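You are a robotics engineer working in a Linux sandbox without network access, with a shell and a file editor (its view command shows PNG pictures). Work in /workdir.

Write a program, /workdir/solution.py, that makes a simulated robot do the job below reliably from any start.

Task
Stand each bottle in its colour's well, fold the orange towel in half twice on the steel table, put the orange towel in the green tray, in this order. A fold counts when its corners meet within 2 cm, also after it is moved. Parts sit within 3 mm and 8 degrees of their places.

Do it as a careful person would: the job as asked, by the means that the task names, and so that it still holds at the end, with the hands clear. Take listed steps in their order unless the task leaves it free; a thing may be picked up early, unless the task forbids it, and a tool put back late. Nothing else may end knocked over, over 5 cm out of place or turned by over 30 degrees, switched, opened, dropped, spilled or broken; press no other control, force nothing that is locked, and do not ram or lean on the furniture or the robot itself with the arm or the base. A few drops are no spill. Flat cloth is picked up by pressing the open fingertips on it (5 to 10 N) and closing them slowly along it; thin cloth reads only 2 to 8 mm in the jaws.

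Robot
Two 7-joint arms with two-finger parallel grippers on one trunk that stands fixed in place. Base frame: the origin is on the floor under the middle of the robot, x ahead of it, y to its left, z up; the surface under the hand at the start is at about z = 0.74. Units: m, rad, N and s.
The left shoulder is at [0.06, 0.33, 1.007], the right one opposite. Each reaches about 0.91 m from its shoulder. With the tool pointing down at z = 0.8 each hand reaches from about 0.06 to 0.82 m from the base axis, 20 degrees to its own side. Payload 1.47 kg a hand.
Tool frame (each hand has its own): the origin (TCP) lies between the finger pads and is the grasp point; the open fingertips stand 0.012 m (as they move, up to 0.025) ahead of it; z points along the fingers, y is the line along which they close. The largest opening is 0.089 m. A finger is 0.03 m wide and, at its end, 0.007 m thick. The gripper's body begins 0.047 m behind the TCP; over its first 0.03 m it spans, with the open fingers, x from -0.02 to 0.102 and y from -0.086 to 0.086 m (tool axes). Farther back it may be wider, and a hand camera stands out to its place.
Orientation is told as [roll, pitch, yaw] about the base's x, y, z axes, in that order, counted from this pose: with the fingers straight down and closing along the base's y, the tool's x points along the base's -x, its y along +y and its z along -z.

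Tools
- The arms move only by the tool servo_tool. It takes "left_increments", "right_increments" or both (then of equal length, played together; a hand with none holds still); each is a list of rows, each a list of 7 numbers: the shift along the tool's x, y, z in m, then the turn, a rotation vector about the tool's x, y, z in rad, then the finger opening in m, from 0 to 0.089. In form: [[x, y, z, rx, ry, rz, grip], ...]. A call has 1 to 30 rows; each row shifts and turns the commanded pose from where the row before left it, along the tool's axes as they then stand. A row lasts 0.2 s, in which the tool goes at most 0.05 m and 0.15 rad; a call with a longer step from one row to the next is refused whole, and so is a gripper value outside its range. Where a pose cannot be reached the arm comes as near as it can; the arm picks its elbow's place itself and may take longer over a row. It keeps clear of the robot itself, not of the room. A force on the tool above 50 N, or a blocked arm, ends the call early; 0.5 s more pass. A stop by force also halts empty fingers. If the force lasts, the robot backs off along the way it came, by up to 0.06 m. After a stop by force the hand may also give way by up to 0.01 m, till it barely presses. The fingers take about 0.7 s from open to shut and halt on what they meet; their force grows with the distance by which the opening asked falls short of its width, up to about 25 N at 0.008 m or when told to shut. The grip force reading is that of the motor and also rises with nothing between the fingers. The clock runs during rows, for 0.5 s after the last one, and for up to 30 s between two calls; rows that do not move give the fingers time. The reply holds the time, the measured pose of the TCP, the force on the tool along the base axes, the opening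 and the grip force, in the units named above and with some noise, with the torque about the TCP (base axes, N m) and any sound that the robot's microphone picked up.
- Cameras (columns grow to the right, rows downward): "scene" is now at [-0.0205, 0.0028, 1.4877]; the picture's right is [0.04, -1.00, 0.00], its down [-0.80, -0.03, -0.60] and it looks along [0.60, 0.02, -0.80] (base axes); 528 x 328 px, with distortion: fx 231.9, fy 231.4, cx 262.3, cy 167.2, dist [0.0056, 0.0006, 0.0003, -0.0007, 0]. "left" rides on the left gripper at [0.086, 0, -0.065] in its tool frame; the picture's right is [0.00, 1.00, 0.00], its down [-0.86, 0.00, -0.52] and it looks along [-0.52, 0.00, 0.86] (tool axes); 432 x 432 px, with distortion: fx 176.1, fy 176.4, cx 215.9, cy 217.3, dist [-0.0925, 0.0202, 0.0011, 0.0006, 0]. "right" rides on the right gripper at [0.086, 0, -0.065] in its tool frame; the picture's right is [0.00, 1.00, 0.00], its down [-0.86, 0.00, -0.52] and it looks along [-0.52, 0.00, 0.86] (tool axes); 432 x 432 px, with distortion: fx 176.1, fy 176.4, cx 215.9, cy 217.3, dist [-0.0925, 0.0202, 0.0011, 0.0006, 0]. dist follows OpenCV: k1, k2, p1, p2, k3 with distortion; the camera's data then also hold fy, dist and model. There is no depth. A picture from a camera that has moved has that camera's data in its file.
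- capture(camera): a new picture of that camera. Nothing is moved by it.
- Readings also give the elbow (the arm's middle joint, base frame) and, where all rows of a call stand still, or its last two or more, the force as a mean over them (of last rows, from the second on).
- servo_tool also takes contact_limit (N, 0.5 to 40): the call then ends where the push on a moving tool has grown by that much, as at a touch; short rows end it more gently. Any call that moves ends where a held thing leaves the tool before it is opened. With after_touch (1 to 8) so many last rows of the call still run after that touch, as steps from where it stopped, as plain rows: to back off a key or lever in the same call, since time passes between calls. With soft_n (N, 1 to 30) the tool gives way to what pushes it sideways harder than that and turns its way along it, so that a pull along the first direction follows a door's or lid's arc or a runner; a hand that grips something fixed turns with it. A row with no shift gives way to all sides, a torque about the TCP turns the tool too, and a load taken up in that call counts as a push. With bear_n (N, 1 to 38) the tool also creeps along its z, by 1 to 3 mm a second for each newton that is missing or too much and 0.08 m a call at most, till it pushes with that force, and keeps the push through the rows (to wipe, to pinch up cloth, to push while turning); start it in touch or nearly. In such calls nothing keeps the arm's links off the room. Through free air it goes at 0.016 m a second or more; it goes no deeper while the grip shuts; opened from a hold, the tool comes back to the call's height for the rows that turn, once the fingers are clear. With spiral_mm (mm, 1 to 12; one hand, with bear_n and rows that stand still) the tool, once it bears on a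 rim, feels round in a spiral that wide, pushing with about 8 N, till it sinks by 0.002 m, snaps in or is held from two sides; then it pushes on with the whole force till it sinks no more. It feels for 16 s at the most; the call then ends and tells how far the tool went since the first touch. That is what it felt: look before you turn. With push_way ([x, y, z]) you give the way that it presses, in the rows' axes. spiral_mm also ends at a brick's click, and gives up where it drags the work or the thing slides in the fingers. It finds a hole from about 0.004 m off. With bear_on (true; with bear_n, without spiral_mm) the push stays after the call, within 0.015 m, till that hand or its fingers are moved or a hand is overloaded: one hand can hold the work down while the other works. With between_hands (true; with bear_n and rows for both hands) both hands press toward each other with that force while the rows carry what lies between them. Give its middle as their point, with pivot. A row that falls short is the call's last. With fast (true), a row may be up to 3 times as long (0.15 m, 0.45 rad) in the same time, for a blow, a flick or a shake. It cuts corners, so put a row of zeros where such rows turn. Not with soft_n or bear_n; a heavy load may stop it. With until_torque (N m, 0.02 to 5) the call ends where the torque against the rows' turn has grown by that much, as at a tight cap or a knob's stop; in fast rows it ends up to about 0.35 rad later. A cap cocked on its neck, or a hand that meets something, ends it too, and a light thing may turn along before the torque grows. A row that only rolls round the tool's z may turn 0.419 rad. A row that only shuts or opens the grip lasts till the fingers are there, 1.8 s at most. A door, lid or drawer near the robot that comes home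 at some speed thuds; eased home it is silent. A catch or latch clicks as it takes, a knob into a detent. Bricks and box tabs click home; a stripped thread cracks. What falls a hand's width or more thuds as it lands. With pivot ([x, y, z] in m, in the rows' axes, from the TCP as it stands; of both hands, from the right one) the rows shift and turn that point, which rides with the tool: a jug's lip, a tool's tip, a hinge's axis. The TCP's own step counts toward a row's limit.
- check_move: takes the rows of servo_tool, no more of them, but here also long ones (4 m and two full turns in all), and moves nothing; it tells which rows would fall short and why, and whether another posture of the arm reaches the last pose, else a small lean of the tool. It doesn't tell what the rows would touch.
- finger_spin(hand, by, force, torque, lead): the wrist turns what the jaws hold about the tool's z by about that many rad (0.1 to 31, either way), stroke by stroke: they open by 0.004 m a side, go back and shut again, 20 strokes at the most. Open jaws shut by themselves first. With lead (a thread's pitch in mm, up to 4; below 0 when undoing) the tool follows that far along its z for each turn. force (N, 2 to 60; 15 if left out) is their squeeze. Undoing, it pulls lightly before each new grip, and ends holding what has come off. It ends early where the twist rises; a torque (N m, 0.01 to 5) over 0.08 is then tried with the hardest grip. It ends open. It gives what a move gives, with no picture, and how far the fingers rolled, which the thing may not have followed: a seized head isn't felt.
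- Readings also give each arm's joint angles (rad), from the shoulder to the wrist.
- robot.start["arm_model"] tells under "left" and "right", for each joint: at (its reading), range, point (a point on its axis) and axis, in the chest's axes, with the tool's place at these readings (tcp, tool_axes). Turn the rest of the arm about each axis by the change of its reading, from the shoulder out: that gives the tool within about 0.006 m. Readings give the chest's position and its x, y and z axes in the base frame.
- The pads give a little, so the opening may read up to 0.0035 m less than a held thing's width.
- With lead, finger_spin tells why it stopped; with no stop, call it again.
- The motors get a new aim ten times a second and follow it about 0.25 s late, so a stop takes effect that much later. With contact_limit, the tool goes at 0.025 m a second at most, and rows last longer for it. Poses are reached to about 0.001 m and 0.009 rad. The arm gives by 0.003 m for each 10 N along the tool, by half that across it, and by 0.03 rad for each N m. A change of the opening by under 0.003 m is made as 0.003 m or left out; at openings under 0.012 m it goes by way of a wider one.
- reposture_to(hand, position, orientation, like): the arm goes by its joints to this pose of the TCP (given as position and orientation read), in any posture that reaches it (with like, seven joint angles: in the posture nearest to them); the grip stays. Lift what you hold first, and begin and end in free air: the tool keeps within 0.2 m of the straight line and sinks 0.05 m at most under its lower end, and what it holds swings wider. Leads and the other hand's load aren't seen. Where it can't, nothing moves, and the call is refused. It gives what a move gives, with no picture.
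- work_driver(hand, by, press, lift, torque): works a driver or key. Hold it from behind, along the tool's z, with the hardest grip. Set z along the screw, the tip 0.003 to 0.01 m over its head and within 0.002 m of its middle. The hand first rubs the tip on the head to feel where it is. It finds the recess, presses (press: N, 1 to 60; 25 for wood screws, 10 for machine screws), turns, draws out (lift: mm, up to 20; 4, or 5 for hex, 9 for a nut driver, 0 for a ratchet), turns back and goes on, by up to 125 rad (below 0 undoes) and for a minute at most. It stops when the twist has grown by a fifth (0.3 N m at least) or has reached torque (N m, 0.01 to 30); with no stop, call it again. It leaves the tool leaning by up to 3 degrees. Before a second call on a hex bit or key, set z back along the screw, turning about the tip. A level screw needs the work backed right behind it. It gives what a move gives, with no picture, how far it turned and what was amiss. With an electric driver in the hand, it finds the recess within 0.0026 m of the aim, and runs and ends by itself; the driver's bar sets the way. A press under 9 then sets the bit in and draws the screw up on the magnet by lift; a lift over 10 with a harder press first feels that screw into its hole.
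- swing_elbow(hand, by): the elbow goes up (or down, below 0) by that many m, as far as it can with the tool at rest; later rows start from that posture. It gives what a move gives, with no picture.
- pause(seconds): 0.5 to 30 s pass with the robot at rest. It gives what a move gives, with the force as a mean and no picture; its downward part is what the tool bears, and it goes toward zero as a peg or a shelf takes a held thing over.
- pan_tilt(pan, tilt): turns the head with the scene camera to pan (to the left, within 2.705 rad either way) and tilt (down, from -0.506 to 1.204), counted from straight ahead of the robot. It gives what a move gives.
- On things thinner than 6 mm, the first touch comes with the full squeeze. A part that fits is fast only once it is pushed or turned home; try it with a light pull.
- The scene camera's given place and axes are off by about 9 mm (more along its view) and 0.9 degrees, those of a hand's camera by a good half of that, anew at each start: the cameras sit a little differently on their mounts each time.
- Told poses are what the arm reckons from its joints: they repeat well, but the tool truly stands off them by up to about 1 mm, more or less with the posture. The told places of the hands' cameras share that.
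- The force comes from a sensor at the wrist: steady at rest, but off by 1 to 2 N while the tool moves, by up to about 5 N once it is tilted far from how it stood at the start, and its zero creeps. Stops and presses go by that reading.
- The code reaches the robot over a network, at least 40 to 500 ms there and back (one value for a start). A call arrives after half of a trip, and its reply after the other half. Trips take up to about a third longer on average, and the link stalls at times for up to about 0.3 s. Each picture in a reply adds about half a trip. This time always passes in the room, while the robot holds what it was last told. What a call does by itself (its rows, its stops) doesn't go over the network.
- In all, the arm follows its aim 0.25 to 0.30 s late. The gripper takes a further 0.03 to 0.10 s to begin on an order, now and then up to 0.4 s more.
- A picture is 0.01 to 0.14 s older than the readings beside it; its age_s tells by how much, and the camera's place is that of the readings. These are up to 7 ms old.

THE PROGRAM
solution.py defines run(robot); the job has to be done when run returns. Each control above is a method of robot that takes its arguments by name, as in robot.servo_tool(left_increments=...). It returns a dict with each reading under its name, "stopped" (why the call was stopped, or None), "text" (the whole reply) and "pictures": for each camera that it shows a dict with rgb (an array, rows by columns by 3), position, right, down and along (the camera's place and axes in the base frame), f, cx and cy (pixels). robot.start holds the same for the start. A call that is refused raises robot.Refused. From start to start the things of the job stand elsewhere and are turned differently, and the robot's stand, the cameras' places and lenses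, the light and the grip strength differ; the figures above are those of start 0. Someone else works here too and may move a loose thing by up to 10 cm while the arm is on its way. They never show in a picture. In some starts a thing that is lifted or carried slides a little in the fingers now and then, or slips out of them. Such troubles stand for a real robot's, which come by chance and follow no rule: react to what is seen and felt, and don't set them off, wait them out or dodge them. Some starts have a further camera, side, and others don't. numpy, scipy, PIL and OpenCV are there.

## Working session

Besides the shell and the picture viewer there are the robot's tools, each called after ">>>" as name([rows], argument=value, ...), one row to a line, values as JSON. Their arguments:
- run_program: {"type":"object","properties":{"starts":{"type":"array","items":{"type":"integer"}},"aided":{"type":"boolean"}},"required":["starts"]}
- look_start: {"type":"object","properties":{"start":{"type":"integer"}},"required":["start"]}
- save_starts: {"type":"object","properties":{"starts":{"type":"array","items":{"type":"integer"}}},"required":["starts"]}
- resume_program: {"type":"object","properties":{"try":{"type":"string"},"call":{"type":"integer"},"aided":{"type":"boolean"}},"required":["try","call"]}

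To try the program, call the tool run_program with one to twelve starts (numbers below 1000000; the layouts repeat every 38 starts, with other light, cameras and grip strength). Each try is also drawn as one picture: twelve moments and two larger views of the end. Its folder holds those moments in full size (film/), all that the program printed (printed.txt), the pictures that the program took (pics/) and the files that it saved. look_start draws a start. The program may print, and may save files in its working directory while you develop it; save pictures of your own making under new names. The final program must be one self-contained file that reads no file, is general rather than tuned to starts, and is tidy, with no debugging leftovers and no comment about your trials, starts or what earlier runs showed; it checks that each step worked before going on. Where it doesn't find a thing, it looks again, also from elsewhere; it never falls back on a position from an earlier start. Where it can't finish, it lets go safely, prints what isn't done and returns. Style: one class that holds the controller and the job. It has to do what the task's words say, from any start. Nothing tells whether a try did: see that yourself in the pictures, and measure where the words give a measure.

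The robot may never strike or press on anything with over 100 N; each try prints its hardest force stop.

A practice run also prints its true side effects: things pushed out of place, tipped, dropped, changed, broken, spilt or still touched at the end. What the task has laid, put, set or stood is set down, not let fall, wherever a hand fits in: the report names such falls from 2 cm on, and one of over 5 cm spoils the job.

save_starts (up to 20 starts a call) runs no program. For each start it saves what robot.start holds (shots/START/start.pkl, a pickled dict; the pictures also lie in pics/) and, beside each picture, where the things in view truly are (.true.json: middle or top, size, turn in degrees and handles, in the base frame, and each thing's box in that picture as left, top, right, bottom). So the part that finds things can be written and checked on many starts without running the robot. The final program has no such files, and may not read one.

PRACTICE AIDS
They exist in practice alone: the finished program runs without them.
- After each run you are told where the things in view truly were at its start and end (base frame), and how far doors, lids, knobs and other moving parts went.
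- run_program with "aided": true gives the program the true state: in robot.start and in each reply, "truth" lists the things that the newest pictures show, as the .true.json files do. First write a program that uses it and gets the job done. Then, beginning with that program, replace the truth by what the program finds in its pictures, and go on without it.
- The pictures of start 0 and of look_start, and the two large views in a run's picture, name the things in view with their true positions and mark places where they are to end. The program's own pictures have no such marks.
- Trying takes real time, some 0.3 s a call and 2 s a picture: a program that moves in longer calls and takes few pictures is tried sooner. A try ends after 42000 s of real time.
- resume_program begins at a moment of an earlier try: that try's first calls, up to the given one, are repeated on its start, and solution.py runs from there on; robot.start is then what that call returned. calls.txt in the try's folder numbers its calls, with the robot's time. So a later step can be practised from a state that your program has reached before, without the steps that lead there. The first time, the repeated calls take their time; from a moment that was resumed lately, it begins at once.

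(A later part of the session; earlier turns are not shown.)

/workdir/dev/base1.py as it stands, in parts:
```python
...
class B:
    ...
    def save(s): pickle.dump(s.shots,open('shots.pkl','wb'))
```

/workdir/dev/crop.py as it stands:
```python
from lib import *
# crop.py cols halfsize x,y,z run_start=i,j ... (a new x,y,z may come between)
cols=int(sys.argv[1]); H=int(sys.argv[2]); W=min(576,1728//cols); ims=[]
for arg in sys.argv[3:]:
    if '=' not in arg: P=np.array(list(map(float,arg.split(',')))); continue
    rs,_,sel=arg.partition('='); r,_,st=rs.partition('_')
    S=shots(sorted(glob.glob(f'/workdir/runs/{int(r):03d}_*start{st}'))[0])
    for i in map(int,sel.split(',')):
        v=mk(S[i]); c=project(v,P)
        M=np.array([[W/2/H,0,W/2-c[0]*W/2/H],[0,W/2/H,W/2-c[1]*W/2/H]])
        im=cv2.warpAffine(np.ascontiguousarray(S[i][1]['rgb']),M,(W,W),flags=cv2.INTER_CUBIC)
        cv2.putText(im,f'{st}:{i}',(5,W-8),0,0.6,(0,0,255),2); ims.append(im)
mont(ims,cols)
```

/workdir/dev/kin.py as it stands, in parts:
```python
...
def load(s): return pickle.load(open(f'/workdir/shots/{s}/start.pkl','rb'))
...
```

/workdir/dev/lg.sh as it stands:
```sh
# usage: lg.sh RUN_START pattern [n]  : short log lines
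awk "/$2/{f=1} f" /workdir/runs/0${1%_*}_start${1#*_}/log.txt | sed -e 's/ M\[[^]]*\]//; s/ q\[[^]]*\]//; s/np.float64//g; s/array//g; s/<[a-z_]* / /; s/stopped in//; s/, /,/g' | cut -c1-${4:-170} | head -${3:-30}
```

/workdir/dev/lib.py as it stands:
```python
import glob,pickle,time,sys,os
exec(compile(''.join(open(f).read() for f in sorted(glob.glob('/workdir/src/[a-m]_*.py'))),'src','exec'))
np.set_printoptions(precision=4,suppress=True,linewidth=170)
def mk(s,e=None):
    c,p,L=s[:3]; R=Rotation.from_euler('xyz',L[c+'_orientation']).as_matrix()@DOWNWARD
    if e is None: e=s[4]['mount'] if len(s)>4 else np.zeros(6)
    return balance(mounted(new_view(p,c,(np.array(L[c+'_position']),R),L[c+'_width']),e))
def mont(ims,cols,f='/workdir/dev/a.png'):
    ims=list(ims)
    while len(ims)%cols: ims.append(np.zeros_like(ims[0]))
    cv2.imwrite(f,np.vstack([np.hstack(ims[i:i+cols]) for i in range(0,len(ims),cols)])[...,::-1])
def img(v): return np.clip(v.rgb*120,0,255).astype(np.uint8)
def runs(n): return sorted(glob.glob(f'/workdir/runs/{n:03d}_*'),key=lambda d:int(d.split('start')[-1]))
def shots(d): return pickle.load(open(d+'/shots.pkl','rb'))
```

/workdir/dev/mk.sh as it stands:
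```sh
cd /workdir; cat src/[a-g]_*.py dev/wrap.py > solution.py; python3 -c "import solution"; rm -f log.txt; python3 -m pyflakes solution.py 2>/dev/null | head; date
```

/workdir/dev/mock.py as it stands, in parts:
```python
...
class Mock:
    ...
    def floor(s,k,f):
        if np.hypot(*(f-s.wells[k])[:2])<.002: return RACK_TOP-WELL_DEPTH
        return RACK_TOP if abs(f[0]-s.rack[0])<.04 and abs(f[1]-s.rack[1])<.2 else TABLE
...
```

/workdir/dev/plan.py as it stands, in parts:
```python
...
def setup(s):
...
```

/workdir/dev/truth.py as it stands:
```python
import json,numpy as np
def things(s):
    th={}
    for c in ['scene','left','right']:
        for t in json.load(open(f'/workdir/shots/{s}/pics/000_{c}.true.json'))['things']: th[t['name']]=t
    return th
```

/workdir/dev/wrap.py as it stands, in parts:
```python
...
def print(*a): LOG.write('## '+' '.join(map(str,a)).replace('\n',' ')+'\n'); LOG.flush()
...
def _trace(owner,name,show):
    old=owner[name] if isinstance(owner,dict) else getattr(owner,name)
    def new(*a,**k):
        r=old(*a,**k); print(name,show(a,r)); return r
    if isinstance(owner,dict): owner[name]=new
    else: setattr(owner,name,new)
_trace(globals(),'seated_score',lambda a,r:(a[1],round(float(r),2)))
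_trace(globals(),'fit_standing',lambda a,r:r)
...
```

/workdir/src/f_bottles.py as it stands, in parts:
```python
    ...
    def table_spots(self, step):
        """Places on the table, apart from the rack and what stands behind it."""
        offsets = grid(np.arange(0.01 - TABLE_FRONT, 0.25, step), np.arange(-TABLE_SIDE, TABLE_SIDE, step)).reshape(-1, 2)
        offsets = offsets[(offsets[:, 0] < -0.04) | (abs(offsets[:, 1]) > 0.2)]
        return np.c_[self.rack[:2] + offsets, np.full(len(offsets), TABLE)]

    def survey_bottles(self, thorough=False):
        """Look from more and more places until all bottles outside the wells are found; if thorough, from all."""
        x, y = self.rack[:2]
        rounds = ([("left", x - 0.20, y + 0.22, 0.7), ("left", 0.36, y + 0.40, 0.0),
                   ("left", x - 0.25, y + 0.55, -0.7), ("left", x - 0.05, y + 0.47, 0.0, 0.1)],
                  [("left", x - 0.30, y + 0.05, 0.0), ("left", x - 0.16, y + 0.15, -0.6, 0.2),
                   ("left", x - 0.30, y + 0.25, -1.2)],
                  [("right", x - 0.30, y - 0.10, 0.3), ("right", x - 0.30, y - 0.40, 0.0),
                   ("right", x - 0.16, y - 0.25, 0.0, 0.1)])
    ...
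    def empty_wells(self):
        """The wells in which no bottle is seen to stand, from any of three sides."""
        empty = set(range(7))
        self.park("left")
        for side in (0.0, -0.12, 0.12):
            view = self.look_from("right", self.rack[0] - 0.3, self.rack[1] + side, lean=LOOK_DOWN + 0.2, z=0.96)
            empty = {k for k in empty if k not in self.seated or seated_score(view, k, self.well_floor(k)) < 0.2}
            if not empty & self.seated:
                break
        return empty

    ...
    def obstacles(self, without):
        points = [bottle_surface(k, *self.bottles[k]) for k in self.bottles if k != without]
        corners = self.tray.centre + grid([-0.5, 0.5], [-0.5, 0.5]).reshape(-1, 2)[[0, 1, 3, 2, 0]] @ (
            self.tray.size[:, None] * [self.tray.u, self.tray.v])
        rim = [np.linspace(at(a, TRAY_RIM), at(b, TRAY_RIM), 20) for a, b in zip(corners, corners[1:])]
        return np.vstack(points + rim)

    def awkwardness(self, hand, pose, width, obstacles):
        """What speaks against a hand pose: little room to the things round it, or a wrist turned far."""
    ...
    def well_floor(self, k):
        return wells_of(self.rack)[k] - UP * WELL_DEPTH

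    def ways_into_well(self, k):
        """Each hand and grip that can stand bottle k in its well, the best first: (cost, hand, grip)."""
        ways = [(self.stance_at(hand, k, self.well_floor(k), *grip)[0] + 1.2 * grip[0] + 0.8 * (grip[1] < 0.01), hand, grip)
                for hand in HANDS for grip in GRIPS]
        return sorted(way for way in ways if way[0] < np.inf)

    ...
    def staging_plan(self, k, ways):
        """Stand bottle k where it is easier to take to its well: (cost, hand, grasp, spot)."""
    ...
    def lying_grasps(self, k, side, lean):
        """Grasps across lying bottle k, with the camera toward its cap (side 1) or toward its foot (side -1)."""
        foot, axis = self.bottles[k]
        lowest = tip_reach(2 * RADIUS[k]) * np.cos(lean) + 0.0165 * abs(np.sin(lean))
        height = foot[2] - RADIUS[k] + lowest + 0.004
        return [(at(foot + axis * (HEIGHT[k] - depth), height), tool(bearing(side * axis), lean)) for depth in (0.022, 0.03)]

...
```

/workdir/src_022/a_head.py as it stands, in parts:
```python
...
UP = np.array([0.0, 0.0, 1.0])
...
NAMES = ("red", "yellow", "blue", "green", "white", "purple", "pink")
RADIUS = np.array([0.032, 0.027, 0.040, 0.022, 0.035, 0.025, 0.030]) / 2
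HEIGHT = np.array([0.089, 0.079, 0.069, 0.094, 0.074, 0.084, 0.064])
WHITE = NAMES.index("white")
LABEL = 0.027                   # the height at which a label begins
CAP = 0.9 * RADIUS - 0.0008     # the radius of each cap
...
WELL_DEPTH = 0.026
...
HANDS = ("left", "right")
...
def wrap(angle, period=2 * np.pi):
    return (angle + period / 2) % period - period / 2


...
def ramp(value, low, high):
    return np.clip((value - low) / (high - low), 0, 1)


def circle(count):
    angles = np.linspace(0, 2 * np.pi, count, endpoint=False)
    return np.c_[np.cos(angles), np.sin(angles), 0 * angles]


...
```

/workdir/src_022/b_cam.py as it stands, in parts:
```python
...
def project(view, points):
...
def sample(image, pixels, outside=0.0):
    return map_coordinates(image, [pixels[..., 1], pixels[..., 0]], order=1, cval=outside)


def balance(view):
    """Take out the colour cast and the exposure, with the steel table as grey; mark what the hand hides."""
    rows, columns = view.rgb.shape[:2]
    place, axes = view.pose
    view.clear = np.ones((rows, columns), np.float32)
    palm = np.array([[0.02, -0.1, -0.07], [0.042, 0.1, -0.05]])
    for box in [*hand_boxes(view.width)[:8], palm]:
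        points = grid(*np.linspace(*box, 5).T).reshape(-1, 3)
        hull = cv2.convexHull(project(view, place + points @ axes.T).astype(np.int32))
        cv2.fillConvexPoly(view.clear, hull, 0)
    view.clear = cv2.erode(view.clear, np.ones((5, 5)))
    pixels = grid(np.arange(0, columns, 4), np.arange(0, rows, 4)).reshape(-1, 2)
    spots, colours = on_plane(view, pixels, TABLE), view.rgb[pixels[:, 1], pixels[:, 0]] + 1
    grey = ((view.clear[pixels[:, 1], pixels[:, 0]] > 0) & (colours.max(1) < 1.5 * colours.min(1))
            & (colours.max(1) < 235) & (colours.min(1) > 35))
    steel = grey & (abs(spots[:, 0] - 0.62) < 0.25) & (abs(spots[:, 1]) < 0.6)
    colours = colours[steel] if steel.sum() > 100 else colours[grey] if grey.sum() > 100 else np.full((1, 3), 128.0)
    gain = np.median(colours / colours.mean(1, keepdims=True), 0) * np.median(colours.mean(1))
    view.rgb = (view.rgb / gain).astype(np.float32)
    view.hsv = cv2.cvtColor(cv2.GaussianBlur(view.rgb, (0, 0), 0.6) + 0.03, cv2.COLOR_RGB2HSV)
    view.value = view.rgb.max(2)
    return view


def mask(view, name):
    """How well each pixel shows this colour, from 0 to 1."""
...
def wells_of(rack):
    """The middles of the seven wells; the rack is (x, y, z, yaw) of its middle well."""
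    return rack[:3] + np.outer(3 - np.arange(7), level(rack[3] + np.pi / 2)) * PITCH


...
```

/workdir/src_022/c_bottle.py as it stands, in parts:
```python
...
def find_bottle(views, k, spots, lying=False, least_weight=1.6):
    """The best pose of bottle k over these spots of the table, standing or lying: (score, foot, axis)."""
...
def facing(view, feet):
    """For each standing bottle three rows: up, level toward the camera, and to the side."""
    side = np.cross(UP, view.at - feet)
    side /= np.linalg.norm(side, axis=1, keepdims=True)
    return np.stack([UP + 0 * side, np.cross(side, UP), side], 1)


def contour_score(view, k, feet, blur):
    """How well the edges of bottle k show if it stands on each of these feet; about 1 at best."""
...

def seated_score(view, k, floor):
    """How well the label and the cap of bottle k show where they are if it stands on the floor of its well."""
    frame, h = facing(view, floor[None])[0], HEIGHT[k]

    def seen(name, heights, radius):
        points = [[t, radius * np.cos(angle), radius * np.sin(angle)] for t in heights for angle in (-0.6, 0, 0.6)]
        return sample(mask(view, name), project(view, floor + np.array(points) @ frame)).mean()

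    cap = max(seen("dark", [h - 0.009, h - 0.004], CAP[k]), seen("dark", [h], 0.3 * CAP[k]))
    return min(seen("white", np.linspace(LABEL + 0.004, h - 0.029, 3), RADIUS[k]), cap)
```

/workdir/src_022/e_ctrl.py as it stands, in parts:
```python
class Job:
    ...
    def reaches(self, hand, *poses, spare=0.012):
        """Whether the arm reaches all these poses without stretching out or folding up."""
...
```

```bash
cd /workdir/dev; cat > t22.py <<'E'
from lib import *
from plan import setup
for st,k,rng in((1010,1,range(40,50)),(1011,6,range(43,53))):
    S=shots(f'/workdir/runs/023_start{st}'); V=[mk(S[i]) for i in rng]; j=setup(st%38); info=S[rng[0]][4]; j.rack=info['rack']
    j.bottles=dict(S[rng[-1]+1][4]['bottles']); print(st,{NAMES[a]:(b[0],b[1]) for a,b in j.bottles.items() if a==k})
    sp=j.table_spots(.004)
    print(' stand',find_bottle(V,k,sp),' lying',find_bottle(V,k,sp,lying=True))
    T=[t for i in rng for t in S[i][3] if NAMES[k] in t['name']][0]; print(T)
    if k in j.bottles:
        j.seated=set(range(7))-{k}; ways=j.ways_into_well(k); print('ways',ways[:4])
        if ways:
          print('staging',j.staging_plan(k,ways))
          for hand in HANDS:
            for side,lean in((1,-.5),(-1,1.),(1,-.3),(-1,.9)):
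                P=j.lying_grasps(k,side,lean); print(hand,side,lean,[ (round(j.awkwardness(hand,p,2*RADIUS[k]+.016,j.obstacles(k)),2),j.reaches(hand,p)) for p in P])
E
python3 t22.py
```

```text
1010 {'yellow': (array([0.4369, 0.2864, 0.7535]), array([-0.9471,  0.321 ,  0.    ]))}
 stand (np.float64(0.3170704080067494), array([0.4303, 0.2894, 0.74  ]), array([0., 0., 1.]))  lying (np.float64(0.7239230945706367), array([0.4369, 0.2864, 0.7535]), array([-0.9471,  0.321 ,  0.    ]))
{'name': 'yellow care bottle', 'centre': [0.402, 0.3, 0.754], 'size': [0.027, 0.027, 0.079], 'yaw': 71.0, 'tilt': 90, 'foot_top_z': [0.738, 0.769]}
ways [(np.float64(0.37143975930634227), 'left', (0.0, 0.015)), (np.float64(0.6314166809383188), 'right', (0.25, 0.015)), (np.float64(0.645899269374552), 'left', (0.25, 0.015)), (np.float64(0.7348217932366783), 'right', (0.45, 0.015))]
staging (inf,)
left 1 -0.5 [(inf, False), (inf, False)]
left -1 1.0 [(np.float64(0.02), False), (np.float64(0.02), False)]
left 1 -0.3 [(inf, True), (inf, True)]
left -1 0.9 [(np.float64(0.02), False), (np.float64(0.02), False)]
right 1 -0.5 [(np.float64(0.17), False), (np.float64(0.17), False)]
right -1 1.0 [(np.float64(0.14), False), (np.float64(0.14), False)]
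right 1 -0.3 [(np.float64(0.17), False), (np.float64(0.17), False)]
right -1 0.9 [(np.float64(0.14), False), (np.float64(0.14), False)]
1011 {}
 stand (np.float64(0.16039676160316801), array([0.4752, 0.4088, 0.74  ]), array([0., 0., 1.]))  lying (np.float64(0.3713735081255436), array([0.473 , 0.4125, 0.755 ]), array([ 0.0749, -0.9972,  0.    ]))
{'name': 'pink care bottle', 'centre': [0.476, 0.385, 0.755], 'size': [0.03, 0.03, 0.064], 'yaw': -179.0, 'tilt': 90, 'foot_top_z': [0.734, 0.776]}
```

```bash
cd /workdir/dev; python3 crop.py 5 30 .476,.385,.755 23_1011=43,44,45,46,47,48,49,50,51,52; for d in ../runs/02[0-3]_start*; do if grep -q "bottle.*held thing" $d/log.txt; then echo $d; grep -A22 "bottle.*held thing" $d/log.txt | grep -E "held thing|T [a-z]+ \[[^]]*,0\.0[5-9]" | sed -e 's/ F\[.*//' | cut -c1-100; fi; done; python3 -c "
import pickle; d=pickle.load(open('/workdir/shots/0/start.pkl','rb')); print(d['arm_model']['left']['range'])"
```

```text
../runs/020_start799
116 229 take_bottle<rack_the_bottles l  p[0.6545, 0.3657, 0.9071]
   T blue [0.687,0.315,0.76,0.09]
213 398 travel<carry_bottle l rep p[0.5278, 0.1746, 0.9631]
   T red [0.47,0.116,0.757,0.091]
382 706 travel<carry_bottle l rep p[0.4813, 0.3324, 0.9426]
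   T blue [0.365,0.228,0.76,0.09]
../runs/020_start801
173 302 travel<carry_bottle l rep p[0.5612, 0.236, 0.9652]
../runs/020_start823
104 179 take_bottle<rack_the_bottles l  p[0.6169, 0.3838, 0.9046]
../runs/020_start831
125 198 travel<carry_bottle l rep p[0.5975, 0.2842, 0.9596]
   T yellow [0.651,0.337,0.754,0.09]
../runs/021_start838
144 298 carry_bottle<seat_bottle l  p[0.5461, 0.2107, 0.9526]
../runs/021_start851
47 95 take_bottle<move_bottle r  p[0.444, 0.2016, 0.8767]
   T pink [0.478,0.155,0.755,0.09]
69 139 take_bottle<move_bottle l  p[0.4853, 0.1448, 0.889]
   T pink [0.55,0.066,0.756,0.09]
../runs/023_start1010
101 204 take_bottle<move_bottle l  p[0.4155, 0.3943, 0.8876]
125 242 carry_bottle<seat_bottle l  p[0.4761, 0.2414, 0.9541]
   T yellow [0.403,0.299,0.766,0.081]
   T yellow [0.402,0.3,0.754,0.09]
../runs/023_start1011
50 86 carry_bottle<stand_bottle l  p[0.4579, 0.3729, 0.9544]
   T pink [0.476,0.38,0.761,0.092]
   T pink [0.476,0.385,0.755,0.09]
../runs/023_start1015
84 161 carry_bottle<seat_bottle l  p[0.5238, 0.3039, 0.9553]
   T white [0.58,0.398,0.758,0.09]
../runs/023_start851
47 93 take_bottle<move_bottle r  p[0.4426, 0.2023, 0.882]
[[-3.05433, 3.05433], [-2.02458, 2.05949], [-3.05433, 3.05433], [-0.05236, 3.15905], [-3.05433, 3.05433], [-1.65806, 3.10669], [-3.05433, 3.05433]]
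```

View /workdir/dev/a.png

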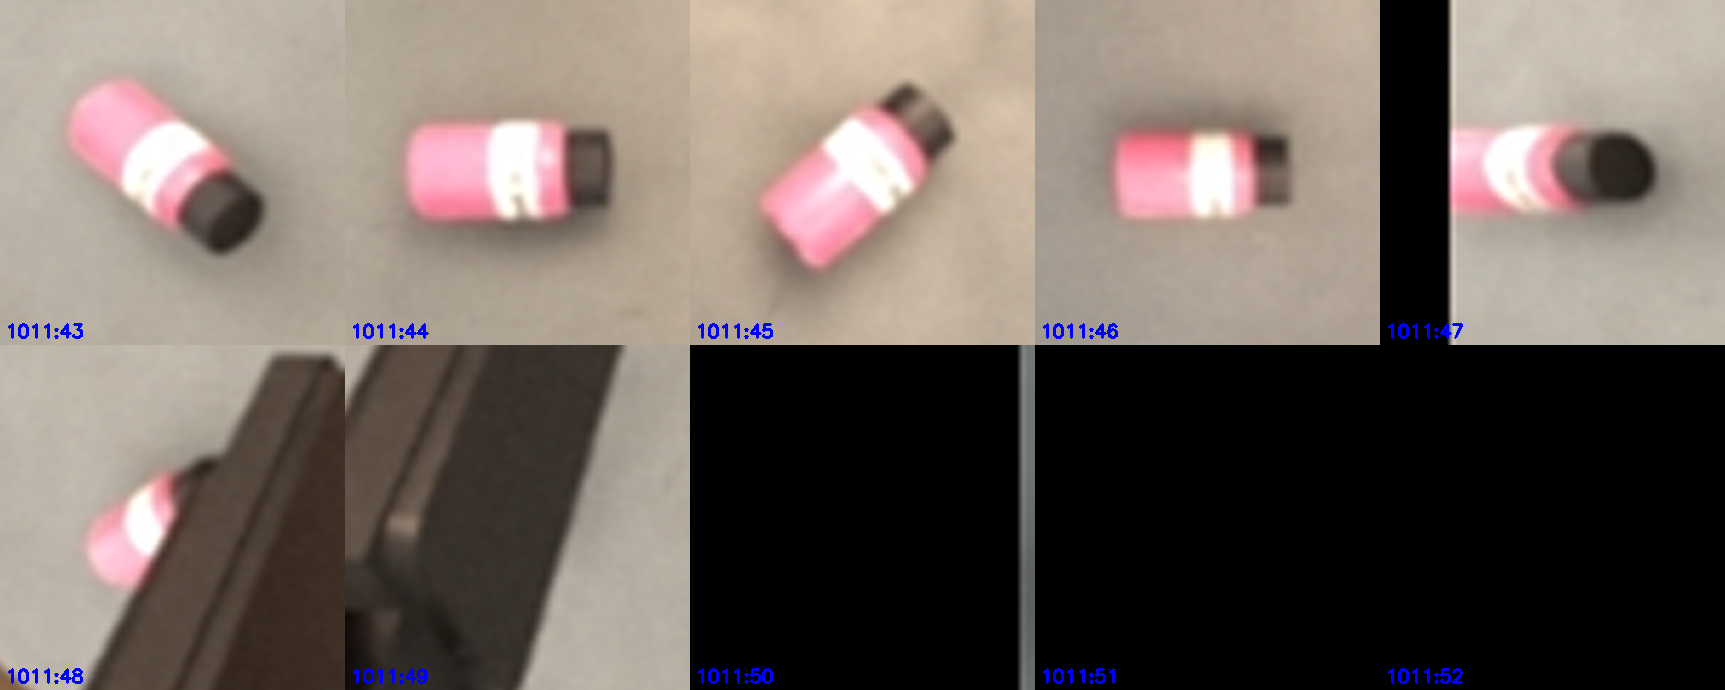

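```bash
cd /workdir/dev; cat > t23.py <<'E'
from lib import *
S=shots('/workdir/runs/023_start1011'); foot=np.array([0.4755,0.417,0.755]); ax=np.array([0,-1.,0])
for i in range(43,48):
    v=mk(S[i]); P=np.array([foot+ax*t+UP*.013 for t in (.005,.015,.032,.043,.057)]); px=project(v,P).round().astype(int).clip(0,431)
    print(i,'gain',(S[i][1]['rgb'][200,200]/v.rgb[200,200]).round(),[ (S[i][1]['rgb'][b,a].tolist(),v.hsv[b,a].round(2).tolist()) for a,b in px[[1,3]]], mask(v,'pink')[px[:,1],px[:,0]].round(2),mask(v,'dark')[px[:,1],px[:,0]].round(2))
E
python3 t23.py | sed -E 's/([0-9]\.[0-9]{2})[0-9]+/\1/g'
```

```text
43 gain [194. 179. 161.] [([255, 186, 211], [301.92, 0.20, 1.35]), ([251, 190, 209], [297.32, 0.18, 1.33])] [0. 0. 0. 0. 0.] [0.   0.   0.   0.   0.77]
44 gain [186. 169. 149.] [([255, 185, 209], [292.44, 0.21, 1.44]), ([246, 193, 208], [278.48, 0.18, 1.46])] [0. 0. 0. 0. 0.] [0.   0.   0.   0.   0.75]
45 gain [189. 170. 149.] [([254, 201, 219], [273.5, 0.18, 1.5]), ([250, 210, 223], [260.82, 0.17, 1.53])] [0. 0. 0. 0. 0.] [0.   0.   0.   0.   0.41]
46 gain [181. 165. 146.] [([255, 182, 202], [307.60, 0.21, 1.44]), ([247, 199, 213], [274.76, 0.15, 1.50])] [0. 0. 0. 0. 0.] [0.   0.   0.   0.   0.67]
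47 gain [193. 180. 164.] [([252, 183, 204], [311.29, 0.20, 1.33]), ([253, 172, 190], [324.51, 0.25, 1.33])] [0. 0. 0. 0. 0.] [0.   0.   0.   0.   0.68]
```

```bash
cd /workdir/dev; python3 crop.py 4 60 .69,-.13,.79 23_1023=44,45,46 .69,-.18,.79 23_1011=42; cat > t24.py <<'E'
from lib import *
R=[]
for d in runs(20)+runs(21)+runs(23):
    for s in shots(d):
        if 'empty_wells' not in s[4]['where'] : continue
        v=mk(s); W=wells_of(s[4]['rack'])-UP*WELL_DEPTH
        for k in range(7):
            T=[t for t in s[3] if NAMES[k] in t['name'] and 'bottle' in t['name']]
            there=bool(T) and np.hypot(*(np.array(T[0]['centre'])-W[k])[:2])<.01
            fr=facing(v,W[k][None])[0]; h=HEIGHT[k]
            def seen(im,hs,r): return sample(im,project(v,W[k]+np.array([[t,r*np.cos(a),r*np.sin(a)] for t in hs for a in(-.6,0,.6)])@fr))
            hs=np.linspace(LABEL+.004,h-.029,3)
            R.append((int(d.split('start')[1]),k,there,seated_score(v,k,W[k]),seen(v.rgb.min(2),hs,RADIUS[k]).mean(),seen(mask(v,'white'),hs,RADIUS[k]).mean(),max(seen(mask(v,'dark'),[h-.009,h-.004],CAP[k]).mean(),seen(mask(v,'dark'),[h],.3*CAP[k]).mean())))
R=np.array(R); A=R[R[:,2]==1]; print(len(A)); print(A[np.argsort(A[:,3])][:8].round(2)); print(A[np.argsort(A[:,4])][:4].round(2)); print(A[np.argsort(A[:,6])][:4].round(2)); print(R[R[:,2]==0].round(2))
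E
python3 t24.py
```

```text
232
[[1023.      6.      1.      0.02    0.52    0.02    0.25]
 [ 851.      6.      1.      0.11    0.65    0.11    0.65]
 [1023.      6.      1.      0.11    0.6     0.11    0.4 ]
 [1023.      6.      1.      0.12    0.63    0.12    0.36]
 [ 851.      6.      1.      0.13    0.65    0.13    0.6 ]
 [1023.      6.      1.      0.14    0.62    0.14    0.53]
 [1023.      2.      1.      0.14    0.65    0.14    0.82]
 [1023.      6.      1.      0.16    0.65    0.16    0.39]]
[[1023.      6.      1.      0.02    0.52    0.02    0.25]
 [1023.      6.      1.      0.11    0.6     0.11    0.4 ]
 [1023.      6.      1.      0.14    0.62    0.14    0.53]
 [1023.      6.      1.      0.12    0.63    0.12    0.36]]
[[1023.      0.      1.      0.23    0.89    0.46    0.23]
 [1023.      3.      1.      0.23    0.78    0.36    0.23]
 [1023.      6.      1.      0.02    0.52    0.02    0.25]
 [1023.      1.      1.      0.28    0.8     0.42    0.28]]
[[1010.      1.      0.      0.      0.32    0.01    0.  ]
 [1010.      1.      0.      0.      0.31    0.01    0.  ]
 [1010.      1.      0.      0.      0.32    0.      0.  ]
 [1011.      6.      0.      0.      0.13    0.      0.  ]
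 [1011.      6.      0.      0.      0.13    0.      0.  ]
 [1011.      6.      0.      0.      0.13    0.      0.  ]]
```

View /workdir/dev/a.png

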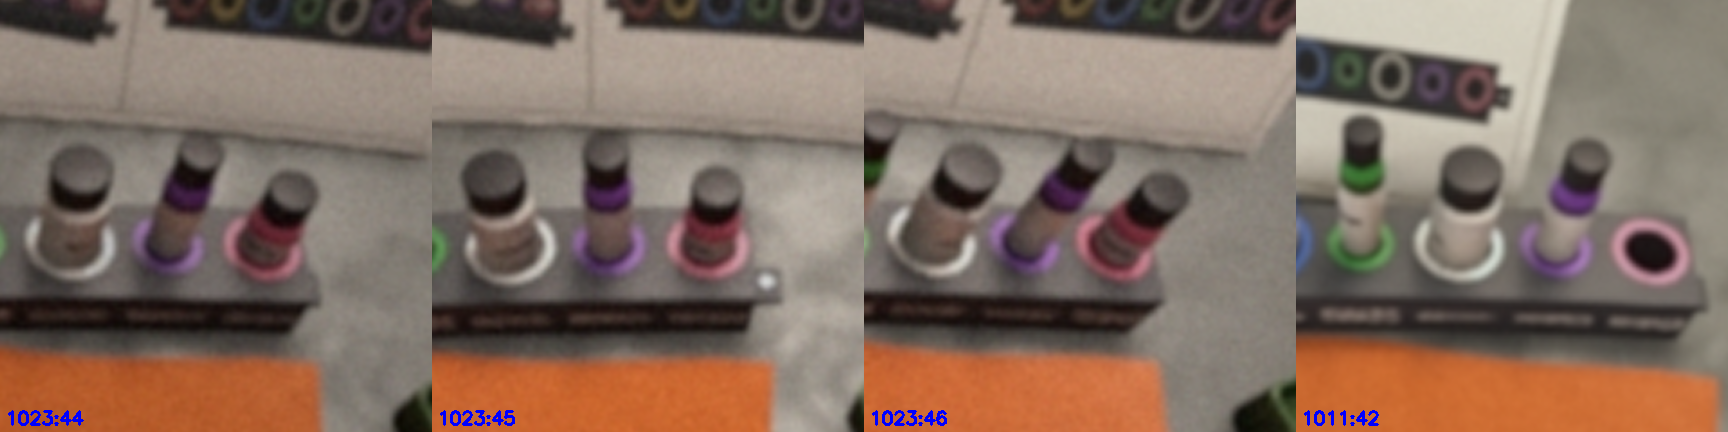

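```bash
cd /workdir/dev; cat > t24.py <<'E'
from lib import *
R=[]
for d in runs(20)+runs(21)+runs(22)+runs(23):
    S=shots(d); last=S[-1][4]
    for i,s in enumerate(S):
        w=s[4]['where']
        if not('empty_wells' in w or i in(6,10) and 'calibrate_cameras' in w or 'uncover_wells' in w): continue
        v=mk(s,None if 'empty_wells' in w else [x for x in S if x[0]==s[0]][-1][4]['mount']); W=wells_of(last['rack'])
        for k in range(7):
            T=[t for t in s[3] if NAMES[k] in t['name'] and 'bottle' in t['name']]
            there=bool(T) and np.hypot(*(np.array(T[0]['centre'])-W[k])[:2])<.01
            px=project(v,W[k]+circle(8)*RADIUS[k]*.4)
            if sample(v.clear,px).min()<.5 or sample(mask(v,'towel'),px).max()>.1: continue
            R.append((int(d.split('start')[1]),i,k,there,sample(v.value,px).mean(),contour_score(v,k,W[k][None]-UP*WELL_DEPTH,.8)[0]))
R=np.array(R); A=R[R[:,3]==1]; B=R[R[:,3]==0]; print(len(A),len(B))
for c in(4,5):
    print(np.percentile(A[:,c],[0,1,5,50]).round(2),np.percentile(B[:,c],[50,95,99,100]).round(2)); print(A[np.argsort(A[:,c])][:3].round(2)); print(B[np.argsort(-B[:,c])][:5].round(2))
E
python3 t24.py
```

```text
230 962
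[0.78 0.83 0.88 1.07] [0.21 0.33 0.38 0.64]
[[1023.     45.      3.      1.      0.78    0.57]
 [1023.     45.      2.      1.      0.79    0.57]
 [1023.     45.      6.      1.      0.82    0.74]]
[[1023.      6.      4.      0.      0.64    0.23]
 [ 806.      6.      4.      0.      0.57    0.21]
 [1023.     10.      2.      0.      0.55    0.31]
 [ 806.     10.      2.      0.      0.54    0.28]
 [1023.      6.      2.      0.      0.45    0.26]]
[0.49 0.52 0.57 0.75] [0.11 0.26 0.34 0.45]
[[1019.     33.      4.      1.      1.23    0.49]
 [ 851.     35.      1.      1.      0.89    0.51]
 [ 851.     92.      3.      1.      0.89    0.52]]
[[ 841.      6.      4.      0.      0.39    0.45]
 [ 841.     10.      2.      0.      0.41    0.41]
 [ 948.      2.      6.      0.      0.26    0.39]
 [ 875.      3.      6.      0.      0.25    0.39]
 [1022.     10.      0.      0.      0.16    0.37]]
```

```bash
cd /workdir/dev; nproc; cat > t25.py <<'E'
from lib import *
from plan import setup
from multiprocessing import Pool
def one(d):
    S=shots(d); st=int(d.split('start')[1]); j=setup(st%38); out=[]; i=0
    while i<len(S):
        if 'survey_bottles' in S[i][4]['where'] and (i==0 or 'survey_bottles' not in S[i-1][4]['where']):
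            G=S[i:i+4]; V=[mk(s) for s in G]; j.rack=G[0][4]['rack']; sp=j.table_spots(.004); T={}
            for s in G:
                for t in s[3]:
                    if 'bottle' in t['name']: T[NAMES.index(t['name'].split()[0])]=t
            for k in range(7):
                t=T.get(k); inwell=t is None or np.hypot(*(wells_of(j.rack)[k]-t['centre'])[:2])<.01; ly=bool(t) and t.get('tilt',0)>45
                free=sp
                for a,b in T.items():
                    if a!=k and k==WHITE: free=free[np.hypot(*(free-b['centre']).T[:2])>.02]
                f=find_bottle(V,k,free)
                if f[0]<.6: f=max(f,find_bottle(V,k,free,lying=True),key=lambda e:e[0])
                err=9 if f[1] is None or t is None else np.hypot(*(f[1]+f[2]*HEIGHT[k]/2-t['centre'])[:2])
                out.append((st,i,k,inwell,ly,f[0],min(err*1000,999)))
        i+=1
    return out
R=np.array(sum(Pool(4).map(one,runs(20)+runs(21)+runs(23)),[])); np.save(sys.argv[1],R)
A=R[R[:,3]==0]; good=A[A[:,6]<8]
for k in range(7): print(NAMES[k],'n',(good[:,2]==k).sum(),np.percentile(good[good[:,2]==k,5],[0,10,50]).round(2),'false max',R[(R[:,2]==k)&(R[:,3]==1),5].max(initial=-1).round(2))
print('wrong');print(A[A[:,6]>=8].round(2)); print('lying');print(A[A[:,4]==1].round(2))
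E
export OMP_NUM_THREADS=1; time python3 t25.py /tmp/r0.npy
```

```text
2
red n 60 [0.63 0.69 0.83] false max 0.2
yellow n 51 [0.67 0.69 0.8 ] false max 0.29
blue n 51 [0.61 0.72 0.82] false max 0.19
green n 57 [0.55 0.61 0.79] false max 0.03
white n 42 [0.45 0.52 0.78] false max 0.48
purple n 53 [0.59 0.72 0.88] false max 0.18
pink n 42 [0.35 0.65 0.79] false max 0.3
wrong
[[ 806.     13.      4.      0.      0.      0.51  507.3 ]
 [ 831.     45.      6.      0.      0.      0.26   23.06]
 [ 845.     11.      4.      0.      0.      0.4   463.95]
 [1023.     13.      4.      0.      0.      0.47  541.79]
 [1023.     25.      4.      0.      0.      0.48  541.02]]
lying
[[ 799.     39.      2.      0.      1.      0.81    2.74]
 [ 799.     71.      0.      0.      1.      0.72    1.37]
 [ 799.     71.      2.      0.      1.      0.82    2.67]
 [ 799.     77.      0.      0.      1.      0.73    1.28]
 [ 799.     77.      2.      0.      1.      0.81    3.26]
 [ 799.     83.      0.      0.      1.      0.73    1.38]
 [ 799.     83.      2.      0.      1.      0.82    2.6 ]
 [ 799.     89.      0.      0.      1.      0.72    1.76]
 [ 799.     89.      2.      0.      1.      0.81    2.6 ]
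 [ 799.    103.      0.      0.      1.      0.73    2.02]
 [ 799.    103.      2.      0.      1.      0.82    2.45]
 [ 799.    109.      0.      0.      1.      0.74    1.41]
 [ 799.    109.      2.      0.      1.      0.81    2.21]
 [ 799.    115.      0.      0.      1.      0.74    1.5 ]
 [ 799.    115.      2.      0.      1.      0.82    2.87]
 [ 799.    123.      0.      0.      1.      0.73    1.24]
 [ 799.    123.      2.      0.      1.      0.64    1.61]
 [ 831.     45.      1.      0.      1.      0.71    0.95]
 [ 851.     17.      6.      0.      1.      0.67    0.71]
 [ 851.     22.      6.      0.      1.      0.87    4.23]
 [ 851.     79.      5.      0.      1.      0.76    2.23]
 [1010.     29.      1.      0.      1.      0.75    2.01]
 [1010.     40.      1.      0.      1.      0.74    1.79]
 [1010.     51.      1.      0.      1.      0.74    2.04]
 [1011.     18.      6.      0.      1.      0.35    4.91]
 [1011.     43.      6.      0.      1.      0.37    4.47]
 [1011.     54.      6.      0.      1.      0.37    4.64]
 [1015.     21.      4.      0.      1.      0.46    1.  ]]
real	1m36.076s
user	2m33.543s
sys	0m20.554s
```

```bash
cd /workdir; cat > dev/ed.py <<'E'
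def sub(fn, *pairs):
    fn='/workdir/'+fn; s=open(fn).read()
    for a,b in zip(pairs[::2],pairs[1::2]):
        assert s.count(a)==1,(fn,a,s.count(a))
        s=s.replace(a,b)
    open(fn,'w').write(s)
def between(fn,a,b,new):
    fn='/workdir/'+fn; s=open(fn).read(); assert s.count(a)==1,a; i=s.index(a); j=s.index(b,i) if b else len(s); open(fn,'w').write(s[:i]+new+s[j:])
E
cd dev; python3 - <<'E'
from ed import *
sub('src/b_cam.py','''    view.rgb = (view.rgb / gain).astype(np.float32)
''','''    # An overexposed channel is brighter than it reads, so it is not toned down.
    view.rgb = (view.rgb / (gain + (gain.min() - gain) * ramp(view.rgb, 235, 252))).astype(np.float32)
''')
between('src/c_bottle.py','def seated_score',None,'''def shows_seated(view, k, floor):
    """Whether bottle k stands on the floor of its well: it hides the dark hole, and its edges are where they belong."""
    hole = project(view, floor + UP * WELL_DEPTH + circle(8) * 0.4 * RADIUS[k])
    return sample(view.value, hole).mean() > 0.55 and contour_score(view, k, floor[None], 0.8)[0] > 0.33
''')
sub('src/f_bottles.py','seated_score(view, k, self.well_floor(k)) < 0.2','not shows_seated(view, k, self.well_floor(k))')
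sub('dev/wrap.py',"_trace(globals(),'seated_score',lambda a,r:(a[1],round(float(r),2)))","_trace(globals(),'shows_seated',lambda a,r:(a[1],bool(r)))")
E
export OMP_NUM_THREADS=1; python3 t25.py /tmp/r1.npy | grep -v "^ \[ 799"
```

```text
red n 60 [0.63 0.69 0.83] false max 0.2
yellow n 51 [0.66 0.68 0.8 ] false max 0.29
blue n 51 [0.61 0.72 0.83] false max 0.19
green n 57 [0.55 0.61 0.79] false max 0.03
white n 42 [0.45 0.52 0.78] false max 0.44
purple n 53 [0.59 0.72 0.88] false max 0.0
pink n 42 [0.62 0.69 0.79] false max 0.3
wrong
[[ 806.     13.      4.      0.      0.      0.51  507.3 ]
 [ 831.     45.      6.      0.      0.      0.26   23.06]
 [ 845.     11.      4.      0.      0.      0.4   463.95]
 [1023.     13.      4.      0.      0.      0.47  541.79]
 [1023.     25.      4.      0.      0.      0.48  541.02]]
lying
[[ 799.     39.      2.      0.      1.      0.81    3.15]
 [ 831.     45.      1.      0.      1.      0.73    0.95]
 [ 851.     17.      6.      0.      1.      0.71    0.58]
 [ 851.     22.      6.      0.      1.      0.89    4.23]
 [ 851.     79.      5.      0.      1.      0.76    2.23]
 [1010.     29.      1.      0.      1.      0.75    2.01]
 [1010.     40.      1.      0.      1.      0.74    1.79]
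 [1010.     51.      1.      0.      1.      0.74    2.04]
 [1011.     18.      6.      0.      1.      0.74    2.82]
 [1011.     43.      6.      0.      1.      0.73    2.98]
 [1011.     54.      6.      0.      1.      0.75    2.78]
 [1015.     21.      4.      0.      1.      0.46    1.  ]]
```

```bash
cd /workdir/dev; sed -n '/^84 161/,/move_bottle (.white.,.*True/p' ../runs/023_start1015/log.txt | grep -v "travel\|look_from" | sed -e 's/ M\[[^]]*\]//; s/ q\[[^]]*\]//; s/np.float64//g; s/array//g; s/<[a-z_]* / /; s/stopped in//; s/, /,/g' | cut -c1-150 | head -24;  grep "pic.*survey" ../runs/023_start1015/log.txt | awk '{print $2}' | tr '\n' ' '; python3 crop.py 6 30 .58,.398,.758 23_1015=21,22,23,24,25,26 .634,.5,.777 23_1023=13,14,15,16 .46,-.24,.777 23_1023=13,15
```

```text
84 161 carry_bottle l  p[0.5238,0.3039,0.9553] F[-0.4,-0.1,0.3] w0.0000 g21  row 5 (left hand): the held thing left the tool; the commanded pose is no
   T white [0.58,0.398,0.758,0.09]
## move_bottle ('white','left',None,np.False_)
109 207 take_bottle l  p[0.4505,0.4047,0.8896] F[0.6,0.1,-0.1] w0.0887 g0  
110 pic28 left bottle_under<take_bottle
## fit_standing ((1.0905498948737506),([0.4513,0.4048,0.74  ]))
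111 209 take_bottle l  p[0.4518,0.4056,0.8462] F[0.6,0.2,-0.1] w0.0393 g0  
112 pic29 left bottle_under<take_bottle
## fit_standing ((1.1293432985305851),([0.4508,0.4048,0.74  ]))
113 212 take_bottle l {'contact_limit': 3} p[0.4505,0.404,0.8049] F[0.8,0.1,-0.4] w0.0393 g0  
114 214 take_bottle l  p[0.4505,0.4041,0.805] F[0.7,0.1,-0.2] w0.0272 g27  
115 216 take_bottle l  p[0.4502,0.404,0.9205] F[0.6,0.3,-0.8] w0.0272 g28  
116 220 carry_bottle l  p[0.5982,0.0583,0.9529] F[0.3,0.2,-0.4] w0.0267 g27  
   T yellow [0.598,0.058,0.927,0.001]
118 223 carry_bottle l  p[0.7379,0.0598,0.9293] F[0.1,-0.1,-0.6] w0.0267 g26  
   T yellow [0.738,0.059,0.904,0.001]
119 225 seat_bottle l  p[0.7389,0.0593,0.8655] F[0.4,-0.2,-0.3] w0.0267 g27  
   T yellow [0.739,0.058,0.84,0.001]
120 228 seat_bottle l {'contact_limit': 3} p[0.739,0.0598,0.8319] F[0.3,0.1,-0.4] w0.0267 g27  row 10 (left hand): the force on the tool changed by as
   T yellow [0.739,0.059,0.807,0.001]
121 231 seat_bottle l {'bear_n': 6,'spiral_mm': 5} p[0.7388,0.0597,0.8101] F[-0.1,0.9,0.8] w0.0267 g27  row 3 (left hand): it sank and bears again,or 
   T yellow [0.739,0.059,0.785,0.0]
122 233 seat_bottle l {'bear_n': 6} p[0.7393,0.0598,0.8099] F[-2.8,1.8,6.4] w0.0267 g27  
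123 235 let_go_bottle l  p[0.7389,0.0598,0.8096] F[0.3,0.0,-0.2] w0.0387 g0  
pic11 pic12 pic13 pic14 pic21 pic22 pic23 pic24 pic25 pic26 pic27 
```

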